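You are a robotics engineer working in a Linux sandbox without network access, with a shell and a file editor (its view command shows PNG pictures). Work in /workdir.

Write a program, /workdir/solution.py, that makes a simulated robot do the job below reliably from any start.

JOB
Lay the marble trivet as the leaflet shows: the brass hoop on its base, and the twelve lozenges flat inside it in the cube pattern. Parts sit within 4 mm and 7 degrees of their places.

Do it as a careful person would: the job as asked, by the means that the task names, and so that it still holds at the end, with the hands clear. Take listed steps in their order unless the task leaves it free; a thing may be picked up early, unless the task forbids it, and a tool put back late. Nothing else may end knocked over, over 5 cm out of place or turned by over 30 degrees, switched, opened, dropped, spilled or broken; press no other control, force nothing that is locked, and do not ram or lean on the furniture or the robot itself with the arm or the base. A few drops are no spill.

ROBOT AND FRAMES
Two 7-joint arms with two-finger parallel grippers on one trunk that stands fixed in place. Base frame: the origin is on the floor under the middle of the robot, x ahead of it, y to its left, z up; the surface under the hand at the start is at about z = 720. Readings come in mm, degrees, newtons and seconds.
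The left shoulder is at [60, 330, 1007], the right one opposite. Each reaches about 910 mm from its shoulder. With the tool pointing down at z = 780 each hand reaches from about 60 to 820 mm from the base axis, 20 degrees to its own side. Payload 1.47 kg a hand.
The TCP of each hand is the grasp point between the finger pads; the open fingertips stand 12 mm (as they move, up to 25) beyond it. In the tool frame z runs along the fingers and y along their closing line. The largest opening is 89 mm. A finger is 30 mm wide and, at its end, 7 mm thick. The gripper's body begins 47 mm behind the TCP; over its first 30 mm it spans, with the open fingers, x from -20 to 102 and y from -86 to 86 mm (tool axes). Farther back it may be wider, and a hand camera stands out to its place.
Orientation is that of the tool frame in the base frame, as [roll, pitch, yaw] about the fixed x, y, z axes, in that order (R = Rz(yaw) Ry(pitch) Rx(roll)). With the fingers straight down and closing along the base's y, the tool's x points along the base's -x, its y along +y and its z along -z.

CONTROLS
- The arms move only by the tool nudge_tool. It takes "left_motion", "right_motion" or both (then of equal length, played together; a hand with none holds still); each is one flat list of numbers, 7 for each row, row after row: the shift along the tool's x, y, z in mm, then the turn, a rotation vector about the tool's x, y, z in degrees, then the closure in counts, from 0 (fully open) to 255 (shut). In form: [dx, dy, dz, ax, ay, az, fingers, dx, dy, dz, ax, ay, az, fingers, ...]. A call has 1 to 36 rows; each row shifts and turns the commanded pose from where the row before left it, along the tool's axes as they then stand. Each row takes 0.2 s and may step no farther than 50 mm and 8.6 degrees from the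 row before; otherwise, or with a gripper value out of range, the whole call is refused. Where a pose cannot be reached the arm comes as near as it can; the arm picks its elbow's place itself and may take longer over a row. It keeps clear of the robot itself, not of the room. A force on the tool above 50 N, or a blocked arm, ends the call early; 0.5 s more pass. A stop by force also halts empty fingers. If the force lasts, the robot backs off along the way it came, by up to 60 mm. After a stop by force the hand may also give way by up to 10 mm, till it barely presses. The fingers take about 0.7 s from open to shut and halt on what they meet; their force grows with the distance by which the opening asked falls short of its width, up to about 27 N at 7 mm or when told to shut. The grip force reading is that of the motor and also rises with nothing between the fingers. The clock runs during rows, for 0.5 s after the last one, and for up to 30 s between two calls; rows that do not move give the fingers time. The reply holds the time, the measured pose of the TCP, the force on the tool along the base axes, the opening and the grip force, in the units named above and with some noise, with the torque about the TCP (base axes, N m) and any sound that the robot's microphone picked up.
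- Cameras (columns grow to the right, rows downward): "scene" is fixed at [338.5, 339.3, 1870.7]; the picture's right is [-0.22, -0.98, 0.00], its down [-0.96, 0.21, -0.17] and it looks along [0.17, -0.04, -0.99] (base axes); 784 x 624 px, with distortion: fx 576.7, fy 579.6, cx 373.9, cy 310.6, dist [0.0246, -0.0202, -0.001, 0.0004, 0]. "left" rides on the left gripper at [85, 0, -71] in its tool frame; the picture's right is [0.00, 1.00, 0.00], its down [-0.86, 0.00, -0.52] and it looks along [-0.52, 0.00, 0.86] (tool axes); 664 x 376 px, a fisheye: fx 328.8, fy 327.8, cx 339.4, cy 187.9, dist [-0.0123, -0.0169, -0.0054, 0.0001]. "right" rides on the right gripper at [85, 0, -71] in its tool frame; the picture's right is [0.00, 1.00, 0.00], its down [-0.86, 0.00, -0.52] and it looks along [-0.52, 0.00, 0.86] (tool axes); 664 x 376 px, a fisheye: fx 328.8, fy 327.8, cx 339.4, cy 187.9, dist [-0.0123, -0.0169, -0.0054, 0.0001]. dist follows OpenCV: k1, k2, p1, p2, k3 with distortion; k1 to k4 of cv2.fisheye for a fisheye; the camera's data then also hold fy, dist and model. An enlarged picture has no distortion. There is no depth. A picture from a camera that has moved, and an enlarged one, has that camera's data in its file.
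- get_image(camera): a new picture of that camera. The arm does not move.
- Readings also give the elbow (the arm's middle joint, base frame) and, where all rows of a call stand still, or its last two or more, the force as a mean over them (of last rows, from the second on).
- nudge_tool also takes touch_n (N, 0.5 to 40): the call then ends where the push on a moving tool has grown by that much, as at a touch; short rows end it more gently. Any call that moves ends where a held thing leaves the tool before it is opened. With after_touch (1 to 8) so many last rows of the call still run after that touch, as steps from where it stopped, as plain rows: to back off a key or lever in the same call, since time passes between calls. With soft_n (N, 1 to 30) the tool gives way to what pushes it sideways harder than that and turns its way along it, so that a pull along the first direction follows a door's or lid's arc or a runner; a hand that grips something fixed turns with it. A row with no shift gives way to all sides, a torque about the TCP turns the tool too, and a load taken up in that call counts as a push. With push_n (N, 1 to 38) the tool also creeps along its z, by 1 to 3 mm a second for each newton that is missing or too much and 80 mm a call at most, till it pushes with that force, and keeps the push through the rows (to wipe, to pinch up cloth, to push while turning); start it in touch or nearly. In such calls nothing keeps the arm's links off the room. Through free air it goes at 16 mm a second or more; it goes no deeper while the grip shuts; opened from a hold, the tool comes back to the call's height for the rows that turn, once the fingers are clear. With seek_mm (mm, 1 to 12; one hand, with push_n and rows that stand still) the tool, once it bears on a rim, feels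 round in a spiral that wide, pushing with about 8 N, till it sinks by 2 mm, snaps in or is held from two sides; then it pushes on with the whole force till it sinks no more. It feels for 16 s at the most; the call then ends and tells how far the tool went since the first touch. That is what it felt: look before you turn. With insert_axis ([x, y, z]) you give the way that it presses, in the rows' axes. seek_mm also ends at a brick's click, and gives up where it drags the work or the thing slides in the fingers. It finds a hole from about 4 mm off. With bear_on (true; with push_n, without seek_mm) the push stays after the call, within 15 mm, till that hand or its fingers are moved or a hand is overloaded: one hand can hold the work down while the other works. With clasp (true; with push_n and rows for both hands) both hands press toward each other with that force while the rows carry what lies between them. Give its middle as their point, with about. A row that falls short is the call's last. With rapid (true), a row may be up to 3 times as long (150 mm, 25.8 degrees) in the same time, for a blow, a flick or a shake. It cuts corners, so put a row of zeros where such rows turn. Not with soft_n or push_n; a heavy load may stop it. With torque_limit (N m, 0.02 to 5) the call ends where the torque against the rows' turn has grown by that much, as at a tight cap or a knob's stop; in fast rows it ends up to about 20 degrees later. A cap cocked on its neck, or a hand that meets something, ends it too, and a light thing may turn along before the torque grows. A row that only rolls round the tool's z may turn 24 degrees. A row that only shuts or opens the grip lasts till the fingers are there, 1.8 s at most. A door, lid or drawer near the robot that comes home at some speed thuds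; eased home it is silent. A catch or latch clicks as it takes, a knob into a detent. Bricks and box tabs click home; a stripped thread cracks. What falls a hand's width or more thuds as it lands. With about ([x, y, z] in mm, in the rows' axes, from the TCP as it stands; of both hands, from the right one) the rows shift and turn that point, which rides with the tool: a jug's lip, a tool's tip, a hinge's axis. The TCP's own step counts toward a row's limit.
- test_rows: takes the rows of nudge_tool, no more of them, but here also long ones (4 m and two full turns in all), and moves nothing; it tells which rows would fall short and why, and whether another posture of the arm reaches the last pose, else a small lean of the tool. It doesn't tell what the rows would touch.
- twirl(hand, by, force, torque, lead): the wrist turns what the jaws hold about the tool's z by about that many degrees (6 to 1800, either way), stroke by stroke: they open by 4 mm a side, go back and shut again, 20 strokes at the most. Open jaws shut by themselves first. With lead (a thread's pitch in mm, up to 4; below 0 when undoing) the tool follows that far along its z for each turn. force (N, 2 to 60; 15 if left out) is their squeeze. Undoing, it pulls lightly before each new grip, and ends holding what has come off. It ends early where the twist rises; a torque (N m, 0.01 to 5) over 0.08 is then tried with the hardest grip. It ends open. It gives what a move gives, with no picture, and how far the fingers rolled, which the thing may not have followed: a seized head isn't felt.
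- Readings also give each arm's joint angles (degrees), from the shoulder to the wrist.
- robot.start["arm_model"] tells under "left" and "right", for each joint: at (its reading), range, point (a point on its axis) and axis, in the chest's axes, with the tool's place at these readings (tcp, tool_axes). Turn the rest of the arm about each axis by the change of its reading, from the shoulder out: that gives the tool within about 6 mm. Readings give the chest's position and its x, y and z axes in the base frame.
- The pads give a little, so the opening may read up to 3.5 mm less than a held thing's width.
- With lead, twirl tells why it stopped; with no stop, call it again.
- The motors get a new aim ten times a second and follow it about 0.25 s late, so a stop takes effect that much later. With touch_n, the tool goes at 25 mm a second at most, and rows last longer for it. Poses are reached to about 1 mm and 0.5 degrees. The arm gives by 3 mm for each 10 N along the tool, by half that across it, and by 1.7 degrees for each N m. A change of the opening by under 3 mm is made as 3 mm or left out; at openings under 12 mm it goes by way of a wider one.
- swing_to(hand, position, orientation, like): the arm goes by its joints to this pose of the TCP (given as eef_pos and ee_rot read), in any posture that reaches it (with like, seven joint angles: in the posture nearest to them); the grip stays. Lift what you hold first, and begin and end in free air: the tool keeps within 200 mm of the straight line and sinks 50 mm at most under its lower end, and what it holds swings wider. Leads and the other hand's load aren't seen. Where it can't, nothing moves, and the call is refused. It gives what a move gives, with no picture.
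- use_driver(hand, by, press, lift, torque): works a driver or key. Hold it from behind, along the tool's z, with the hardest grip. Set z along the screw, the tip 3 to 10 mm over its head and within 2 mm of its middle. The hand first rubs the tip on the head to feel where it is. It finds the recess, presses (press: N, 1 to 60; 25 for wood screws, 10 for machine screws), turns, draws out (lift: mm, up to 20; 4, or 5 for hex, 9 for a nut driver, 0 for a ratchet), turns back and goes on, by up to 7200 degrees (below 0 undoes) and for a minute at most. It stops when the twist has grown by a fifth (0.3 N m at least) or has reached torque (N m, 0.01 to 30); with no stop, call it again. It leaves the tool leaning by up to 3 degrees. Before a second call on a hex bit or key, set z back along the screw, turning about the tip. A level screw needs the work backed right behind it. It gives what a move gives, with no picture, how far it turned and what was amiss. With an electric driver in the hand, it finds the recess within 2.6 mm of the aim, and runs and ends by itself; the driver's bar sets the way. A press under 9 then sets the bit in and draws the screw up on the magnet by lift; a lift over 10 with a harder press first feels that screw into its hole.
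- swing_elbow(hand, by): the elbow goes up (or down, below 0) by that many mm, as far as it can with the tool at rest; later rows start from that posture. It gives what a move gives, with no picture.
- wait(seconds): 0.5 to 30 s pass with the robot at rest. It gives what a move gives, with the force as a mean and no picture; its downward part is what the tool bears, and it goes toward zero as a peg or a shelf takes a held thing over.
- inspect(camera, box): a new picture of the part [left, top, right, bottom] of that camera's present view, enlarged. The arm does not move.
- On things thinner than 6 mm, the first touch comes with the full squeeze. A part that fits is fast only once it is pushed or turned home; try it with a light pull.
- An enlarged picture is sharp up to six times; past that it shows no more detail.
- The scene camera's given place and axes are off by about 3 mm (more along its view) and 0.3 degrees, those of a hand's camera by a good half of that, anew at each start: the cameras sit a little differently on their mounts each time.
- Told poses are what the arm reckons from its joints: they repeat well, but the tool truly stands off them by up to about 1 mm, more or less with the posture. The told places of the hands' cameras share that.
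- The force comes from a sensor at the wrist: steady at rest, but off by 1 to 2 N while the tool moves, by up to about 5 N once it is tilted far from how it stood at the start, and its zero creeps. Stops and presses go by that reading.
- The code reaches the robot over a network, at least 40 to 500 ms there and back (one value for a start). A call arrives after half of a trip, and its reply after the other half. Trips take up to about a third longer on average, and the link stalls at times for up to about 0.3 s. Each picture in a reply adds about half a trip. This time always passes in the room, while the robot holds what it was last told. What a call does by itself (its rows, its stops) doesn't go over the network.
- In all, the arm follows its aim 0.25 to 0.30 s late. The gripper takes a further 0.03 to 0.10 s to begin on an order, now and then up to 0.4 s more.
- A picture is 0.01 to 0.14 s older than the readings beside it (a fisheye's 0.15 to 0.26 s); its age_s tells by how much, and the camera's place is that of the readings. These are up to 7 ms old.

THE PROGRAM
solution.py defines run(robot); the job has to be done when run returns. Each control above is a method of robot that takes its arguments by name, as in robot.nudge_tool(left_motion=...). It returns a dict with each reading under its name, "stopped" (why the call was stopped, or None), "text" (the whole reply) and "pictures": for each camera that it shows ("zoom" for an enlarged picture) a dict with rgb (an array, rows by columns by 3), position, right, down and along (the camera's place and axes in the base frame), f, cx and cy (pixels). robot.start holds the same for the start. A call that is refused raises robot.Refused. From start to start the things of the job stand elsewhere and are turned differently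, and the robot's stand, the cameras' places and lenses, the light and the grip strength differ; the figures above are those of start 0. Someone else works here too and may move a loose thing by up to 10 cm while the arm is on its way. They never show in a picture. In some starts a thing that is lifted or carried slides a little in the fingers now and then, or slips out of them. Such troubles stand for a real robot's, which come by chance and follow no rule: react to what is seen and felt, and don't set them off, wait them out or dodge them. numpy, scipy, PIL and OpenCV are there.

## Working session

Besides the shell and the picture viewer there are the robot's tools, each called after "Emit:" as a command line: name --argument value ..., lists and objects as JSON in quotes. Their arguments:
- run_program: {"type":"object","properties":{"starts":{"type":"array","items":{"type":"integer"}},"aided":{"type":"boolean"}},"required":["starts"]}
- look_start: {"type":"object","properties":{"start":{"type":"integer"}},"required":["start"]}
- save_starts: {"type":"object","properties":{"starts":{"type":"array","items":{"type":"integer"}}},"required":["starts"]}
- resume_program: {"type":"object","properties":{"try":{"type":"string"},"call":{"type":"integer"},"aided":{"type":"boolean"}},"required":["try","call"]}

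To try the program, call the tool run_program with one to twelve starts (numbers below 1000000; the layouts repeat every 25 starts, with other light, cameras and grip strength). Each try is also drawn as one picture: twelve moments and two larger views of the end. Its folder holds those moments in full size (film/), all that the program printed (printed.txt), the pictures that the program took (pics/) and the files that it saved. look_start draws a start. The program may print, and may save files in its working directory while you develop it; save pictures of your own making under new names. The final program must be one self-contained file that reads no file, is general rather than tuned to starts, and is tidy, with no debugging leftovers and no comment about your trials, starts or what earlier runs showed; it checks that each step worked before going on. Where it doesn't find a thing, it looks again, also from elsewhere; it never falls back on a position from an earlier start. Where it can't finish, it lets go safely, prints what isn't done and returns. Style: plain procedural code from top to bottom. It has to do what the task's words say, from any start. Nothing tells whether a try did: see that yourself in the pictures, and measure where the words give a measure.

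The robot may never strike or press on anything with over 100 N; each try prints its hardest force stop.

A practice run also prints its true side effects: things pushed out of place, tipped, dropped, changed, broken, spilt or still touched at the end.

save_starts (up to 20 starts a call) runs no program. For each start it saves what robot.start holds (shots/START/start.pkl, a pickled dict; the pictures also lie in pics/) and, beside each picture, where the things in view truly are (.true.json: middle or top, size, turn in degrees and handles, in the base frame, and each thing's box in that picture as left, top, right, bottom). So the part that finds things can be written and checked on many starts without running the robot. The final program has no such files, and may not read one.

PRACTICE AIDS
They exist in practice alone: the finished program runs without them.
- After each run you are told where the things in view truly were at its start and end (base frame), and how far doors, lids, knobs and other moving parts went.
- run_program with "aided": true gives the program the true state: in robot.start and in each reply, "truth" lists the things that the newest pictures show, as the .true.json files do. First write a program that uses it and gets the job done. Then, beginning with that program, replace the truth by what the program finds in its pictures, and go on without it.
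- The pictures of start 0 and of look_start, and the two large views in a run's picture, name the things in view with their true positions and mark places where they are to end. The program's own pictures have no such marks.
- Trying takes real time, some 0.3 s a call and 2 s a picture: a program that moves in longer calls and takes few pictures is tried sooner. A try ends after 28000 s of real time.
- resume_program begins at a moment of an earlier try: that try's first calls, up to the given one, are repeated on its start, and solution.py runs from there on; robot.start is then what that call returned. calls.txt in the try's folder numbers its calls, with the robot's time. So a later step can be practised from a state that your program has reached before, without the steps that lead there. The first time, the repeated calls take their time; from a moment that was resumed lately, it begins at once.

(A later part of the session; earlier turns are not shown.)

```bash
cd /workdir; ls; ls dev src runs | head -100; cat dev/build.sh; wc -l src/*; cat src/a_head.py src/b_arm.py
```

```text
__pycache__
dev
pics
runs
shots
solution.py
src
start0
dev:
a.png
b.png
build.sh
cam.py
exp.py
fake.py
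lib0.py
log.py
m0.png
m12.png
m18.png
m6.png
mock.py
mont.py
show.py
summ.py
t1.py
t2.py
t3.py
t4.py
t5.py
truth.py
vis.py

runs:
002_start1
004_start1
004_start3
005_start0
006_start0
007_start0
008_start0
009_start3
010_start0
010_start10
010_start14
010_start3
010_start6
011_start0
011_start1
011_start12
011_start14
011_start17
011_start24
011_start4
011_start9
012_start3
013_start3
014_start17
014_start3
015_start17
015_start3
016_start3
016_start4

src:
a_head.py
b_arm.py
c_see.py
d_map.py
e_job.py
#!/bin/sh
cd /workdir
cat src/a_head.py src/b_arm.py src/c_see.py src/d_map.py src/e_job.py > solution.py
[ "$1" = final ] || cat dev/log.py >> solution.py
python3 -m py_compile solution.py && python3 -m pyflakes solution.py 2>/dev/null
exit 0
  125 src/a_head.py
  219 src/b_arm.py
  205 src/c_see.py
  101 src/d_map.py
  315 src/e_job.py
  965 total
"""Lay the marble trivet: the hoop on the base, then the white, green and black lozenges.

The left arm does the work. Its camera maps the table, measures each part before it is
taken, measures it again in the fingers together with the trivet, and checks it once laid.
Poses are 4 x 4 matrices in the base frame (mm); a part's origin is the middle of its foot.
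"""
import cv2
import numpy as np
from scipy.optimize import least_squares
from scipy.spatial.transform import Rotation

# The parts. Widths are taken from the middle to a side.
TILE_HALF, TILE_HIGH, TILE_BEVEL = 16.96, 10.0, 0.6
HOOP_INNER, HOOP_OUTER, HOOP_HIGH = 69.63, 72.63, 13.0
BASE_STEP, BASE_OUTER, BASE_LEDGE, BASE_HIGH = 69.1, 74.5, 7.0, 12.0
LEAFLET_HALF, LEAFLET_HIGH, LEAFLET_LEAN = 212.0, 265.0, 30.0

# The leaflet's steps in order: colour, place (to the right, away from the reader), long axis.
ROW = 20 * np.sqrt(3)
CELLS = [("white", -60, 0, 90), ("white", 60, 0, 90),
         ("white", 0, ROW, 90), ("white", 0, -ROW, 90),
         ("green", -30, 1.5 * ROW, 30), ("green", 30, -1.5 * ROW, 30),
         ("green", 30, 0.5 * ROW, 30), ("green", -30, -0.5 * ROW, 30),
         ("black", -30, 0.5 * ROW, 150), ("black", 30, -0.5 * ROW, 150),
         ("black", 30, 1.5 * ROW, 150), ("black", -30, -1.5 * ROW, 150)]

# The hand.
FULL_GAP = 88.8
TILE_GRIP, HOOP_GRIP = 4.3, 6.8     # how far the fingertips reach down the part's side
CRUISE = 64.0                       # the TCP's height over the table between two places

state = {}


class Setback(Exception):
    """A step did not work out; the caller looks again and retries."""


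# ---------------------------------------------------------------- geometry

def frame(x, y, z, yaw=0.0):
    pose = np.eye(4)
    pose[:3, :3] = Rotation.from_euler("z", yaw, degrees=True).as_matrix()
    pose[:3, 3] = x, y, z
    return pose


def moved(pose, shift=(0, 0, 0), turn=(0, 0, 0)):
    """The pose shifted along, and turned on the spot about, the base axes."""
    out = pose.copy()
    out[:3, :3] = Rotation.from_rotvec(turn, degrees=True).as_matrix() @ pose[:3, :3]
    out[:3, 3] += shift
    return out


def raised(pose, by):
    return moved(pose, (0, 0, by))


def at_height(pose, z):
    return raised(pose, z - pose[2, 3])


def apply(pose, points):
    return np.asarray(points, float) @ pose[:3, :3].T + pose[:3, 3]


def seen_from(origin, pose):
    return np.linalg.inv(origin) @ pose


def yaw_of(pose):
    return np.degrees(np.arctan2(pose[1, 0], pose[0, 0]))


def tilt_of(pose):
    return np.degrees(np.arccos(min(1.0, abs(pose[2, 2]))))


def turn_between(a, b):
    return Rotation.from_matrix(b[:3, :3] @ a[:3, :3].T).as_rotvec(degrees=True)


def apart(a, b):
    """Distance between two poses, seen from above."""
    return np.linalg.norm(a[:2, 3] - b[:2, 3])


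def wrap(angle, period=360):
    return (angle + period / 2) % period - period / 2


def heading(angle):
    return np.array([np.cos(np.radians(angle)), np.sin(np.radians(angle)), 0.0])


def rhombus(half):
    return half * np.array([[2, 0], [0, 2 / np.sqrt(3)], [-2, 0], [0, -2 / np.sqrt(3)]])


def hexagon(half):
    return half * 2 / np.sqrt(3) * np.array([heading(60 * k)[:2] for k in range(6)])


def rectangle(x0, x1, y0, y1):
    return np.array([[x0, y0], [x1, y0], [x1, y1], [x0, y1]], float)


def outline(pose, polygon, z=0.0):
    return apply(pose, np.c_[polygon, np.full(len(polygon), z)])


def side_normals(polygon):
    sides = np.roll(polygon, -1, axis=0) - polygon
    return sides[:, ::-1] * [1, -1] / np.linalg.norm(sides, axis=1, keepdims=True)


def gap_between(a, b):
    """Gap between two convex outlines seen from above; negative where they overlap."""
    a, b = a[:, :2], b[:, :2]
    axes = np.vstack([side_normals(a), side_normals(b)]).T
    a, b = a @ axes, b @ axes
    return np.maximum(a.min(0) - b.max(0), b.min(0) - a.max(0)).max()


# ---------------------------------------------------------------- the arm

def tool_pose(point, azimuth, tilt=0.0):
    """Fingers down, the camera's side toward the azimuth, the fingers tilted toward it."""
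    pose = frame(*point, azimuth)
    pose[:3, :3] = pose[:3, :3] @ Rotation.from_euler("XY", [180, tilt], degrees=True).as_matrix()
    return pose


def finger_length(gap):
    """How far the fingertips stand beyond the TCP; they swing on an arc."""
    return np.sqrt(57.0 ** 2 - (gap / 2 - 8) ** 2) - 32.0


def call(control, **arguments):
    reply = getattr(state["robot"], control)(**arguments)
    state["reading"] = {**state["reading"], **reply}
    return reply


def measured(hand="left"):
    pose = frame(*state["reading"][hand + "_eef_pos"])
    pose[:3, :3] = Rotation.from_euler("xyz", state["reading"][hand + "_ee_rot"],
                                       degrees=True).as_matrix()
    return pose


def finger_gap():
    return state["reading"]["left_finger_gap"]


def forward_kinematics(joints):
    """The tool's pose and a point on each joint axis."""
    model = state["robot"].start["arm_model"]["left"]
    axes = np.array(model["axis"]) / np.linalg.norm(model["axis"], axis=1, keepdims=True)
    turns = Rotation.from_rotvec(axes * (np.asarray(joints) - model["at"])[:, None], degrees=True)
    chain, points = frame(*state["robot"].start["chest position"]), []
    for turn, point in zip(turns.as_matrix(), np.array(model["point"])):
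        points.append(apply(chain, point))
        link = np.eye(4)
        link[:3, :3], link[:3, 3] = turn, point - turn @ point
        chain = chain @ link
    tool = np.eye(4)
    tool[:3, :3], tool[:3, 3] = np.transpose(model["tool_axes"]), model["tcp"]
    return chain @ tool, np.array(points)


def bearing(pose):
    """Direction from the left shoulder to the pose."""
    x, y = pose[:2, 3] - state["shoulder"][:2]
    return np.degrees(np.arctan2(y, x))


def distance_out(pose):
    return np.linalg.norm(pose[:2, 3] - state["shoulder"][:2])


def wrist_turn(pose):
    """The camera side's azimuth from the bearing, cut open where the last joint can't pass."""
    return wrap(yaw_of(pose) - bearing(pose) - 30) + 30


def elbow_error(points, pose):
    """Degrees by which the elbow is off its wanted lean to the right, away from the room's side."""
    along = points[5] - points[0]
    right = np.cross(along, [0, 0, 1])
    up = np.cross(right, along) / np.linalg.norm(along)
    elbow = points[3] - points[0]
    wanted = np.clip(38 + 0.6 * bearing(pose), 12, 60)
    return np.degrees(np.arctan2(elbow @ right, elbow @ up)) - wanted


def posture(pose):
    """Joint angles for the pose, always of one family and clear of the limits; None if none."""
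    low, high = np.array(state["robot"].start["arm_model"]["left"]["range"]).T + [[8], [-8]]
    low[[1, 3, 4]], high[2] = (5, 38, -60), 40

    def error(joints):
        tool, points = forward_kinematics(joints)
        return np.r_[tool[:3, 3] - pose[:3, 3], 5 * turn_between(pose, tool),
                     0.02 * elbow_error(points, pose)]

    guess = [45 - bearing(pose), 50, -50, 90, 40, 60, wrist_turn(pose) - 30]
    found = least_squares(error, np.clip(guess, low + 1, high - 1), bounds=(low, high), max_nfev=40)
    return found.x if np.linalg.norm(found.fun[:6]) < 0.5 else None


def swing(pose):
    """Go by the joints to the wanted posture. Only for free air and poses near the present one."""
    joints = posture(pose)
    if joints is None:
        raise Setback("a pose is out of reach")
    angles = Rotation.from_matrix(pose[:3, :3]).as_euler("xyz", degrees=True)
    reply = call("swing_to", hand="left", position=pose[:3, 3].tolist(),
                 orientation=angles.tolist(), like=joints.tolist())
    state["aim"] = measured() if reply["stopped"] else pose
    if reply["stopped"]:
        raise Setback(reply["stopped"])


def row_between(a, b, gap):
    step = seen_from(a, b)
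    counts = round(255 * (1 - gap / FULL_GAP))
    turn = Rotation.from_matrix(step[:3, :3]).as_rotvec(degrees=True)
    return [*step[:3, 3].tolist(), *turn.tolist(), counts]


def straight_path(start, goal, step, turn_step):
    """Poses along the straight line, turning the way round that the wrist allows."""
    spin = wrist_turn(goal) + bearing(goal) - wrist_turn(start) - bearing(start)
    lean = turn_between(moved(start, turn=(0, 0, spin)), goal)
    lean = Rotation.from_euler("z", -spin, degrees=True).apply(lean)
    shift = goal[:3, 3] - start[:3, 3]
    turn = np.hypot(spin, np.linalg.norm(lean))
    count = int(max(np.linalg.norm(shift) / step, turn / turn_step, np.linalg.norm(lean) / 16)) + 1
    return [moved(moved(start, shift * k, lean * k), turn=(0, 0, spin * k))
            for k in np.arange(1, count + 1) / count]


def glide(goal, step=40.0, touch=None):
    """Move the left tool straight to the goal. True if a touch ended the move early."""
    path = straight_path(state["aim"], goal, step, 7.5)
    options = {"touch_n": touch} if touch else {}
    for first in range(0, len(path), 36):
        poses = [state["aim"]] + path[first:first + 36]
        rows = sum((row_between(a, b, state["gap"]) for a, b in zip(poses, poses[1:])), [])
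        stopped = call("nudge_tool", left_motion=rows, **options)["stopped"]
        state["aim"] = poses[-1]
        if stopped and touch and "as was asked" in stopped:
            line = poses[-1][:3, 3] - poses[0][:3, 3]
            done = line @ (measured()[:3, 3] - poses[0][:3, 3]) / (line @ line)
            state["aim"] = moved(goal, poses[0][:3, 3] + done * line - goal[:3, 3])
            return True
        if stopped:
            state["aim"] = measured()
            raise Setback(stopped)
    return False


def set_fingers(gap):
    state["gap"] = gap
    call("nudge_tool", left_motion=row_between(state["aim"], state["aim"], gap) * 3)


def feel_down(depth, step=0.6):
    """Lower the tool slowly by the depth at most. True if it touches, twice at the same height."""
    goal, touched_at = raised(state["aim"], -depth), np.inf
    while glide(goal, step, touch=2):
        if measured()[2, 3] > touched_at - 0.5 or state["aim"][2, 3] < goal[2, 3] + 0.5:
            return True
        touched_at = measured()[2, 3]
    return False


def settle(goal, tolerance):
    """Bring the tool's measured pose to the goal; the arm ignores the smallest orders, so it hops."""
    for attempt in range(8):
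        shift, turn = goal[:3, 3] - measured()[:3, 3], turn_between(measured(), goal)
        if np.linalg.norm(shift * [1, 1, 0.5]) + 0.3 * np.linalg.norm(turn) < tolerance:
            return
        aim = moved(state["aim"], shift, turn)
        if np.linalg.norm(shift) < 2:
            glide(raised(aim, 2))
        glide(aim, 5)


def leaflet_clearance(pose, gap):
    """Least distance of the hand from the leaflet and the space behind it."""
    if state["leaflet"] is None:
        return np.inf
    corners = np.vstack([outline(pose, rectangle(back, front, -side, side), z)
                         for back, front, side, z in [(-15, 15, gap / 2 + 8, 25),
                                                      (-20, 20, gap / 2 + 32, -15),
                                                      (-22, 22, gap / 4 + 64, -47),
                                                      (-22, 105, 30, -47),
                                                      (-80, 105, 40, -85)]])
    x, y, z = apply(np.linalg.inv(state["leaflet"]), corners).T
    lean = np.radians(LEAFLET_LEAN)
    return np.maximum(z * np.sin(lean) - x * np.cos(lean), abs(y) - LEAFLET_HALF).min()


def inboard(pose, radius):
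    """The pose drawn back to where the hand can turn freely, sweeping that radius."""
    x, y = pose[:2, 3] - state["shoulder"][:2]
    back = x - np.sqrt(max(650 ** 2 - y ** 2, 300 ** 2))
    if state["leaflet"] is not None:
        back = max(back, radius + apply(np.linalg.inv(state["leaflet"]), pose[:3, 3])[0])
    return moved(pose, (-max(back, 0), 0, 0))


def travel(goal, radius=100.0):
    """Up, across in short swings that keep the elbow's lean, and down to the goal."""
    height = max(state["table"] + CRUISE, goal[2, 3])
    if state["aim"][2, 3] < height - 1:
        glide(at_height(state["aim"], height), 20)
    over = at_height(goal, height)
    for waypoint in (inboard(state["aim"], radius), inboard(over, radius), over):
        if np.abs(waypoint - state["aim"]).max() > 0.001:
            for pose in straight_path(state["aim"], waypoint, 130, 100):
                swing(pose)
    if height > goal[2, 3] + 0.5:
        glide(goal, 20)


def get_ready():
    """Park the right arm beside the table and bring the left one into its working posture."""
    shoulder = state["shoulder"] * [1, -1, 1]
    start = measured("right")
    x, y = start[:2, 3] - shoulder[:2]
    spin = min(0.0, -12 - np.degrees(np.arctan2(y, x)))
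    poses = [frame(*shoulder, spin * k) @ seen_from(frame(*shoulder), start)
             for k in np.linspace(0, 1, 16)]
    call("nudge_tool", right_motion=sum((row_between(a, b, FULL_GAP)
                                         for a, b in zip(poses, poses[1:])), []))
    ready = tool_pose(state["shoulder"] + [450, -170, -20], 140)
    glide(ready)
    swing(ready)
```

```bash
cd /workdir; cat src/c_see.py src/d_map.py
```

```text
# ---------------------------------------------------------------- shapes
# A shape is its edges (short pieces, a start and an end each) and the convex solids that hide them.

def edge_ring(polygon, z, piece):
    pieces = []
    for a, b in zip(polygon, np.roll(polygon, -1, axis=0)):
        length = np.linalg.norm(b - a)
        points = a + np.outer(np.linspace(1.5, length - 1.5, int(length / piece) + 1), b - a) / length
        points = np.c_[points, np.full(len(points), z)]
        pieces += zip(points, points[1:])
    return pieces


def prism(polygon, low, high, bevel=0.0):
    """A convex solid as the planes that bound it; they are negative inside."""
    normals = side_normals(polygon)
    offsets, none = (normals * polygon).sum(1), np.zeros(len(polygon))
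    return np.vstack([np.c_[normals, none, -offsets], [0, 0, -1, low], [0, 0, 1, -high],
                      np.c_[normals, none + 1, bevel - offsets - high] / np.sqrt(2)])


def make_shape(rings, piece, solids):
    return {"edges": np.array(sum((edge_ring(*ring, piece) for ring in rings), [])), "solids": solids}


def placed(shape, pose):
    return {"edges": apply(pose, shape["edges"]),
            "solids": [solid @ np.linalg.inv(pose) for solid in shape["solids"]]}


def joined(shapes):
    return {"edges": np.vstack([shape["edges"] for shape in shapes]),
            "solids": sum((shape["solids"] for shape in shapes), [])}


TILE_RIM = [(rhombus(TILE_HALF - TILE_BEVEL), TILE_HIGH), (rhombus(TILE_HALF), TILE_HIGH - TILE_BEVEL)]
TILE_TOP = make_shape(TILE_RIM, 6, [prism(rhombus(TILE_HALF), 0, TILE_HIGH, TILE_BEVEL)])
TILE = make_shape(TILE_RIM + [(rhombus(TILE_HALF), 0)], 6, TILE_TOP["solids"])
HOOP = make_shape([(hexagon(HOOP_INNER + 0.1), HOOP_HIGH - 0.2), (hexagon(HOOP_INNER), 0),
                   (hexagon(HOOP_OUTER - 0.1), HOOP_HIGH - 0.2), (hexagon(HOOP_OUTER), 0)],
                  9, [prism(np.array([hexagon(HOOP_INNER)[k - 1], hexagon(HOOP_OUTER)[k - 1],
                                      hexagon(HOOP_OUTER)[k], hexagon(HOOP_INNER)[k]]), 0, HOOP_HIGH, 0.3)
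                      for k in range(6)])
BASE = make_shape([(hexagon(BASE_STEP - 1.1), BASE_HIGH), (hexagon(BASE_STEP), BASE_HIGH - 1.5),
                   (hexagon(BASE_STEP), BASE_LEDGE), (hexagon(BASE_OUTER), BASE_LEDGE - 0.3),
                   (hexagon(BASE_OUTER), 2)],
                  9, [prism(hexagon(BASE_STEP), 0, BASE_HIGH, 1.3),
                      prism(hexagon(BASE_OUTER), 0, BASE_LEDGE - 0.3)])


def finger_solids(tool, gap):
    tip, solids = finger_length(gap), []
    for side in (1, -1):
        solids.append(np.array([[1, 0, 0, -17], [-1, 0, 0, -17], [0, 0, 1, -tip - 2],
                                [0, -side, 0, gap / 2 + 0.6],
                                [0, 0.9 * side, 0.45, -0.9 * (gap / 2 + 11) - 0.45 * tip]]))
    return [solid @ np.linalg.inv(tool) for solid in solids]


def hidden(eye, points, solids):
    """Which of the points the solids hide from the eye."""
    covered = np.zeros(len(points), bool)
    for solid in solids:
        near = solid[:, :3] @ eye + solid[:, 3] + 0.1
        far = points @ solid[:, :3].T + solid[:, 3] + 0.1
        crossing = near / np.where(near == far, 1e-9, near - far)
        enter = np.where(far <= near, crossing, 0).max(1)
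        leave = np.where(far > near, crossing, 1).min(1)
        covered |= np.maximum(enter, 0) < np.minimum(leave, 1)
    return covered


# ---------------------------------------------------------------- pictures

def camera_pose(picture):
    pose = frame(*picture["position"])
    pose[:3, :3] = np.transpose([picture["right"], picture["down"], picture["along"]])
    return pose


def project(picture, points):
    x, y, z = np.moveaxis(apply(np.linalg.inv(picture["pose"]), points), -1, 0)
    if picture.get("model") == "fisheye":
        radius = np.hypot(x, y) + 1e-9
        angle = np.minimum(np.arctan2(radius, z), 1.3)
        scale = angle * np.polyval([*picture["dist"][::-1], 1], angle ** 2) / radius
    else:
        scale = 1 / np.maximum(z, 1e-3)
    return np.stack([picture["cx"] + picture["f"] * x * scale,
                     picture["cy"] + picture.get("fy", picture["f"]) * y * scale], -1)


def in_frame(picture, pixels):
    return ((pixels > 3) & (pixels < np.array(picture["rgb"].shape[1::-1]) - 4)).all(-1)


def prepared(picture, tool, gap):
    """The picture with its corrected place, the fingers' solids, and its tones: light, red, green."""
    red, green, blue = cv2.split(np.log(cv2.GaussianBlur(np.float32(picture["rgb"]), (0, 0), 0.6) + 25))
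    return dict(picture, pose=moved(camera_pose(picture), tool[:3, :3] @ state["camera error"]),
                fingers=finger_solids(tool, gap),
                tones=cv2.merge([(red + green + blue) / 3, red - blue,
                                 1.5 * green - 0.75 * (red + blue)]))


def take_picture(points=None):
    """A picture from the left hand; with points, enlarged round them."""
    call("wait", seconds=0.5)
    if points is None:
        picture = call("get_image", camera="left")["pictures"]["left"]
    else:
        wide = state["robot"].start["pictures"]["left"]
        pixels = project(dict(wide, pose=measured() @ state["camera mount"]), points)
        size = np.array(wide["rgb"].shape[1::-1])
        low, high = np.clip(pixels.min(0) - 10, 0, size - 60), np.clip(pixels.max(0) + 10, 60, size)
        box = [int(value) for value in (*low, *np.maximum(high, low + 60))]
        picture = call("inspect", camera="left", box=box)["pictures"]["zoom"]
    return prepared(picture, measured(), finger_gap())


def sample(picture, pixels):
    """The tones at an array of pixels."""
    flat = np.float32(pixels).reshape(len(pixels), -1, 2)
    tones = cv2.remap(picture["tones"], flat, None, cv2.INTER_LINEAR, borderMode=cv2.BORDER_REPLICATE)
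    return tones.reshape(*pixels.shape[:-1], 3)


def edge_evidence(picture, shape, pose, reach, others):
    """For each piece of edge in sight: how it moves with the pose, and the tone steps across it."""
    shape = placed(shape, pose)
    ends = shape["edges"]
    covered = hidden(picture["pose"][:3, 3], ends.reshape(-1, 3),
                     shape["solids"] + picture["fingers"] + others).reshape(-1, 2)
    ends = ends[(in_frame(picture, project(picture, ends)) & ~covered).all(1)]
    if len(ends) < 8:
        return None
    pixels, middles = project(picture, ends), ends.mean(1)
    across = (pixels[:, 1] - pixels[:, 0])[:, ::-1] * [1, -1]
    across /= np.linalg.norm(across, axis=1, keepdims=True)
    shifts = project(picture, middles[:, None] + np.eye(3)) - project(picture, middles)[:, None]
    shifts = (shifts * across[:, None]).sum(2)
    motion = np.c_[shifts, np.radians(np.cross(middles - pose[:3, 3], shifts))]
    span = np.ceil(reach * np.linalg.norm(shifts, axis=1).mean()) + 3
    offsets = np.arange(-span, span + 0.1, 0.5)
    along = np.linspace(pixels[:, 0], pixels[:, 1], 16, axis=1)
    profile = sample(picture, along[:, :, None] + across[:, None, None] * offsets[:, None]).mean(1)
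    steps = np.linalg.norm(profile[:, 4:] - profile[:, :-4], axis=2)
    before, step, after = steps[:, :-2], steps[:, 1:-1], steps[:, 2:]
    places = offsets[3:-3] + 0.25 * (before - after) / np.minimum(before + after - 2 * step, -1e-9)
    step = np.where((step > before) & (step >= after), step, 0)
    best = np.argsort(-step, axis=1)[:, :8]
    places, step = np.take_along_axis(places, best, 1), np.take_along_axis(step, best, 1)
    return motion, places, step ** 2 / (step ** 2 + (0.03 + 0.12 * step[:, :1]) ** 2), span


def best_change(evidence, blur, width, spread, so_far):
    """The change of pose that lays most edges on tone steps: a wide search, then least squares."""
    motion, places, strength, span = evidence
    random, pieces = np.random.default_rng(0), np.arange(len(motion))
    offsets = np.arange(-span, span, 0.25)
    merit = (strength[:, None] * np.exp(-0.5 * ((offsets[:, None] - places[:, None]) / blur) ** 2)).max(2)
    tries = np.vstack([np.zeros(6), random.normal(size=(3000, 6)) * width])
    for _ in range(7):
        columns = np.clip(np.rint((tries @ motion.T + span) * 4).astype(int), 0, len(offsets) - 1)
        score = merit[pieces, columns].sum(1) - 0.25 * (((tries + so_far) / spread) ** 2).sum(1)
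        best = tries[np.argsort(-score)[:60]]
        a, b, c = best[random.integers(60, size=(3, 1200))]
        tries = np.vstack([best, a + 0.5 * (b - c)])
    change = best[0]
    for _ in range(6):
        misses = places - (motion @ change)[:, None]
        match = strength * np.exp(-0.5 * (misses / blur) ** 2)
        misses, match = misses[pieces, match.argmax(1)], match.max(1)
        weighted = motion.T * match / (0.5 * blur) ** 2
        change = change + np.linalg.solve(weighted @ motion + np.diag(spread ** -2),
                                          weighted @ misses - (change + so_far) / spread ** 2)
    return change, match.mean()


def leeway(slide, turn, lift=0.01, tilt=0.01):
    """How far a pose may be off: along x, y and z, and about them."""
    return np.array([slide, slide, lift, tilt, tilt, turn], float)


def fit(picture, shape, pose, spread, others=(), yaw=0.0):
    """Fit the shape's edges to the picture, from a pose off by about the spread (axes turned by yaw).

    Others are solids in the way. Returns the pose and the share of the edges in sight that were met.
    """
    axes = np.kron(np.eye(2), frame(0, 0, 0, yaw)[:3, :3])
    size = np.linalg.norm(shape["edges"][..., :2], axis=2).mean()
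    width, so_far, share = spread, np.zeros(6), 0.0
    for stage in range(3):
        reach = 2 * max(width[:3].max(), np.radians(width[3:].max()) * size) + 1
        evidence = edge_evidence(picture, shape, pose, reach, list(others))
        if evidence is None:
            return pose, 0.0
        motion, places, strength, span = evidence
        blur = max(0.8, span / 9) if stage < 2 else 0.8
        change, share = best_change((motion @ axes, places, strength, span), blur, width, spread, so_far)
        pose, so_far = moved(pose, *np.split(axes @ change, 2)), so_far + change
        width = np.minimum(spread, np.maximum(0.4 * width, 0.5))
    return pose, share


# ---------------------------------------------------------------- mapping the table

GRID = np.stack(np.meshgrid(np.arange(150, 1020, 2.0), np.arange(-320, 960, 2.0), indexing="ij"), -1)


def table_map(pictures, z):
    """The pictures blended into one view from above of the plane at z; the bare top's tones are 0."""
    points = np.dstack([GRID, np.full(GRID.shape[:2], z)])
    total, weights = 0, 1e-6
    for picture in pictures:
        eye, pixels = picture["pose"][:3, 3], project(picture, points)
        covered = hidden(eye, points.reshape(-1, 3), picture["fingers"]).reshape(GRID.shape[:2])
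        covered = cv2.dilate(np.uint8(covered), np.ones((7, 7))) > 0
        steepness = (eye[2] - z) / np.linalg.norm(points - eye, axis=2)
        weight = (in_frame(picture, pixels) & ~covered) * steepness ** 8
        tones = sample(picture, pixels)
        total = total + (tones - np.median(tones[weight > 0.1], axis=0)) * weight[..., None]
        weights = weights + weight[..., None]
    return np.float32(total / weights)


def stencil(polygon, angle, radius):
    image = np.zeros((2 * radius + 1, 2 * radius + 1), np.uint8)
    corners = outline(frame(0, 0, 0, angle), polygon)[:, 1::-1] / 2 + radius
    return np.float32(cv2.fillConvexPoly(image, np.int32(corners * 16), 1, shift=4))


def find_outlines(tones, figure, window, angles, sign, hole=None):
    """Places where a figure is redder (sign 1) or bluer (-1) than the rest of a window round it.

    Returns (clearness, pose, tones of the figure, tones of the rest), the clearest first.
    """
    red, radius = tones[..., 1], int(np.linalg.norm(window, axis=1).max() / 2) + 2
    best, best_angle, stencils = np.zeros_like(red), np.zeros_like(red), {}
    for angle in angles:
        inner = stencil(figure, angle, radius) - (0 if hole is None else stencil(hole, angle, radius))
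        rest = stencil(window, angle, radius) - inner
        stencils[angle] = inner, rest = inner / inner.sum(), rest / rest.sum()
        a, b = cv2.filter2D(red, -1, inner), cv2.filter2D(red, -1, rest)
        scatter = cv2.filter2D(red * red, -1, inner + rest) - a * a - b * b
        clearness = sign * (a - b) / np.sqrt(np.maximum(scatter, 0) + 0.03 ** 2)
        best_angle[clearness > best] = angle
        best = np.maximum(best, clearness)
    padded, found = cv2.copyMakeBorder(tones, *[radius] * 4, cv2.BORDER_REFLECT_101), []
    for row, column in np.argwhere((best == cv2.dilate(best, np.ones((27, 27)))) & (best > 0.8)):
        angle = int(best_angle[row, column])
        patch = padded[row:row + 2 * radius + 1, column:column + 2 * radius + 1]
        found.append((best[row, column], frame(*GRID[row, column], state["table"], angle),
                      *(np.tensordot(part, patch) for part in stencils[angle])))
    return sorted(found, key=lambda entry: -entry[0])


def colour_of(tones):
    """A lozenge's colour from its tones less those of the table."""
    return "green" if tones[2] > 0.045 else "white" if tones[0] > 0.22 else "black"


def nearest_yaw(pose, yaw, period):
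    """The pose turned about its own upright, by its symmetry, as near as can be to the yaw."""
    return pose @ frame(0, 0, 0, period * round(wrap(yaw - yaw_of(pose)) / period))


def survey():
    """Look the table over, from other places each time, and note the parts that lie on it."""
    x, y, azimuth = [(0, 0, 90), (-50, 60, 115), (40, -50, 70)][state["surveys"] % 3]
    state["surveys"] += 1
    views = [tool_pose((530 + x, along + y * (tilt == 0), state["table"] + 260), azimuth, tilt)
             for along, tilt in [(5, 0), (250, 0), (480, 0), (600, 25)]]
    pictures = []
    for view in views:
        travel(view)
        pictures.append(take_picture())
    foot = rectangle(0, 14, -LEAFLET_HALF, LEAFLET_HALF)
    window = rectangle(-14, 14, -LEAFLET_HALF - 20, LEAFLET_HALF + 20)
    for clearness, pose, _, _ in find_outlines(table_map(pictures, state["table"]), foot, window,
                                               range(-30, 31, 2), -1)[:1]:
        if clearness > 1.7:
            state["leaflet"] = pose
    tones = table_map(pictures, state["table"] + TILE_HIGH)
    hoops = find_outlines(tones, hexagon(HOOP_OUTER + 2), hexagon(HOOP_OUTER + 14),
                          range(0, 60, 4), 1, hole=hexagon(HOOP_INNER - 3))
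    state["hoop"] = hoops[0][1] if hoops else None
    bases = find_outlines(tones, hexagon(BASE_OUTER), hexagon(BASE_OUTER + 14), range(0, 60, 4), -1)
    if bases and bases[0][0] > 1.4:
        state["base"] = bases[0][1]
    state["loose"] = [{"colour": colour_of(figure - rest), "pose": pose}
                      for clearness, pose, figure, rest in find_outlines(
                          tones, rhombus(TILE_HALF), rhombus(TILE_HALF + 10), range(0, 180, 10), -1)
                      if clearness > 1.5 and rest[1] > -0.09 and on_free_table(pose)]


def on_free_table(pose):
    """Whether the place lies off the base and off the leaflet."""
    if state["base"] is not None and apart(pose, state["base"]) < BASE_OUTER + 8:
        return False
    if state["leaflet"] is None:
        return True
    x, y = seen_from(state["leaflet"], pose)[:2, 3]
    return x < -10 or abs(y) > LEAFLET_HALF + 10
```

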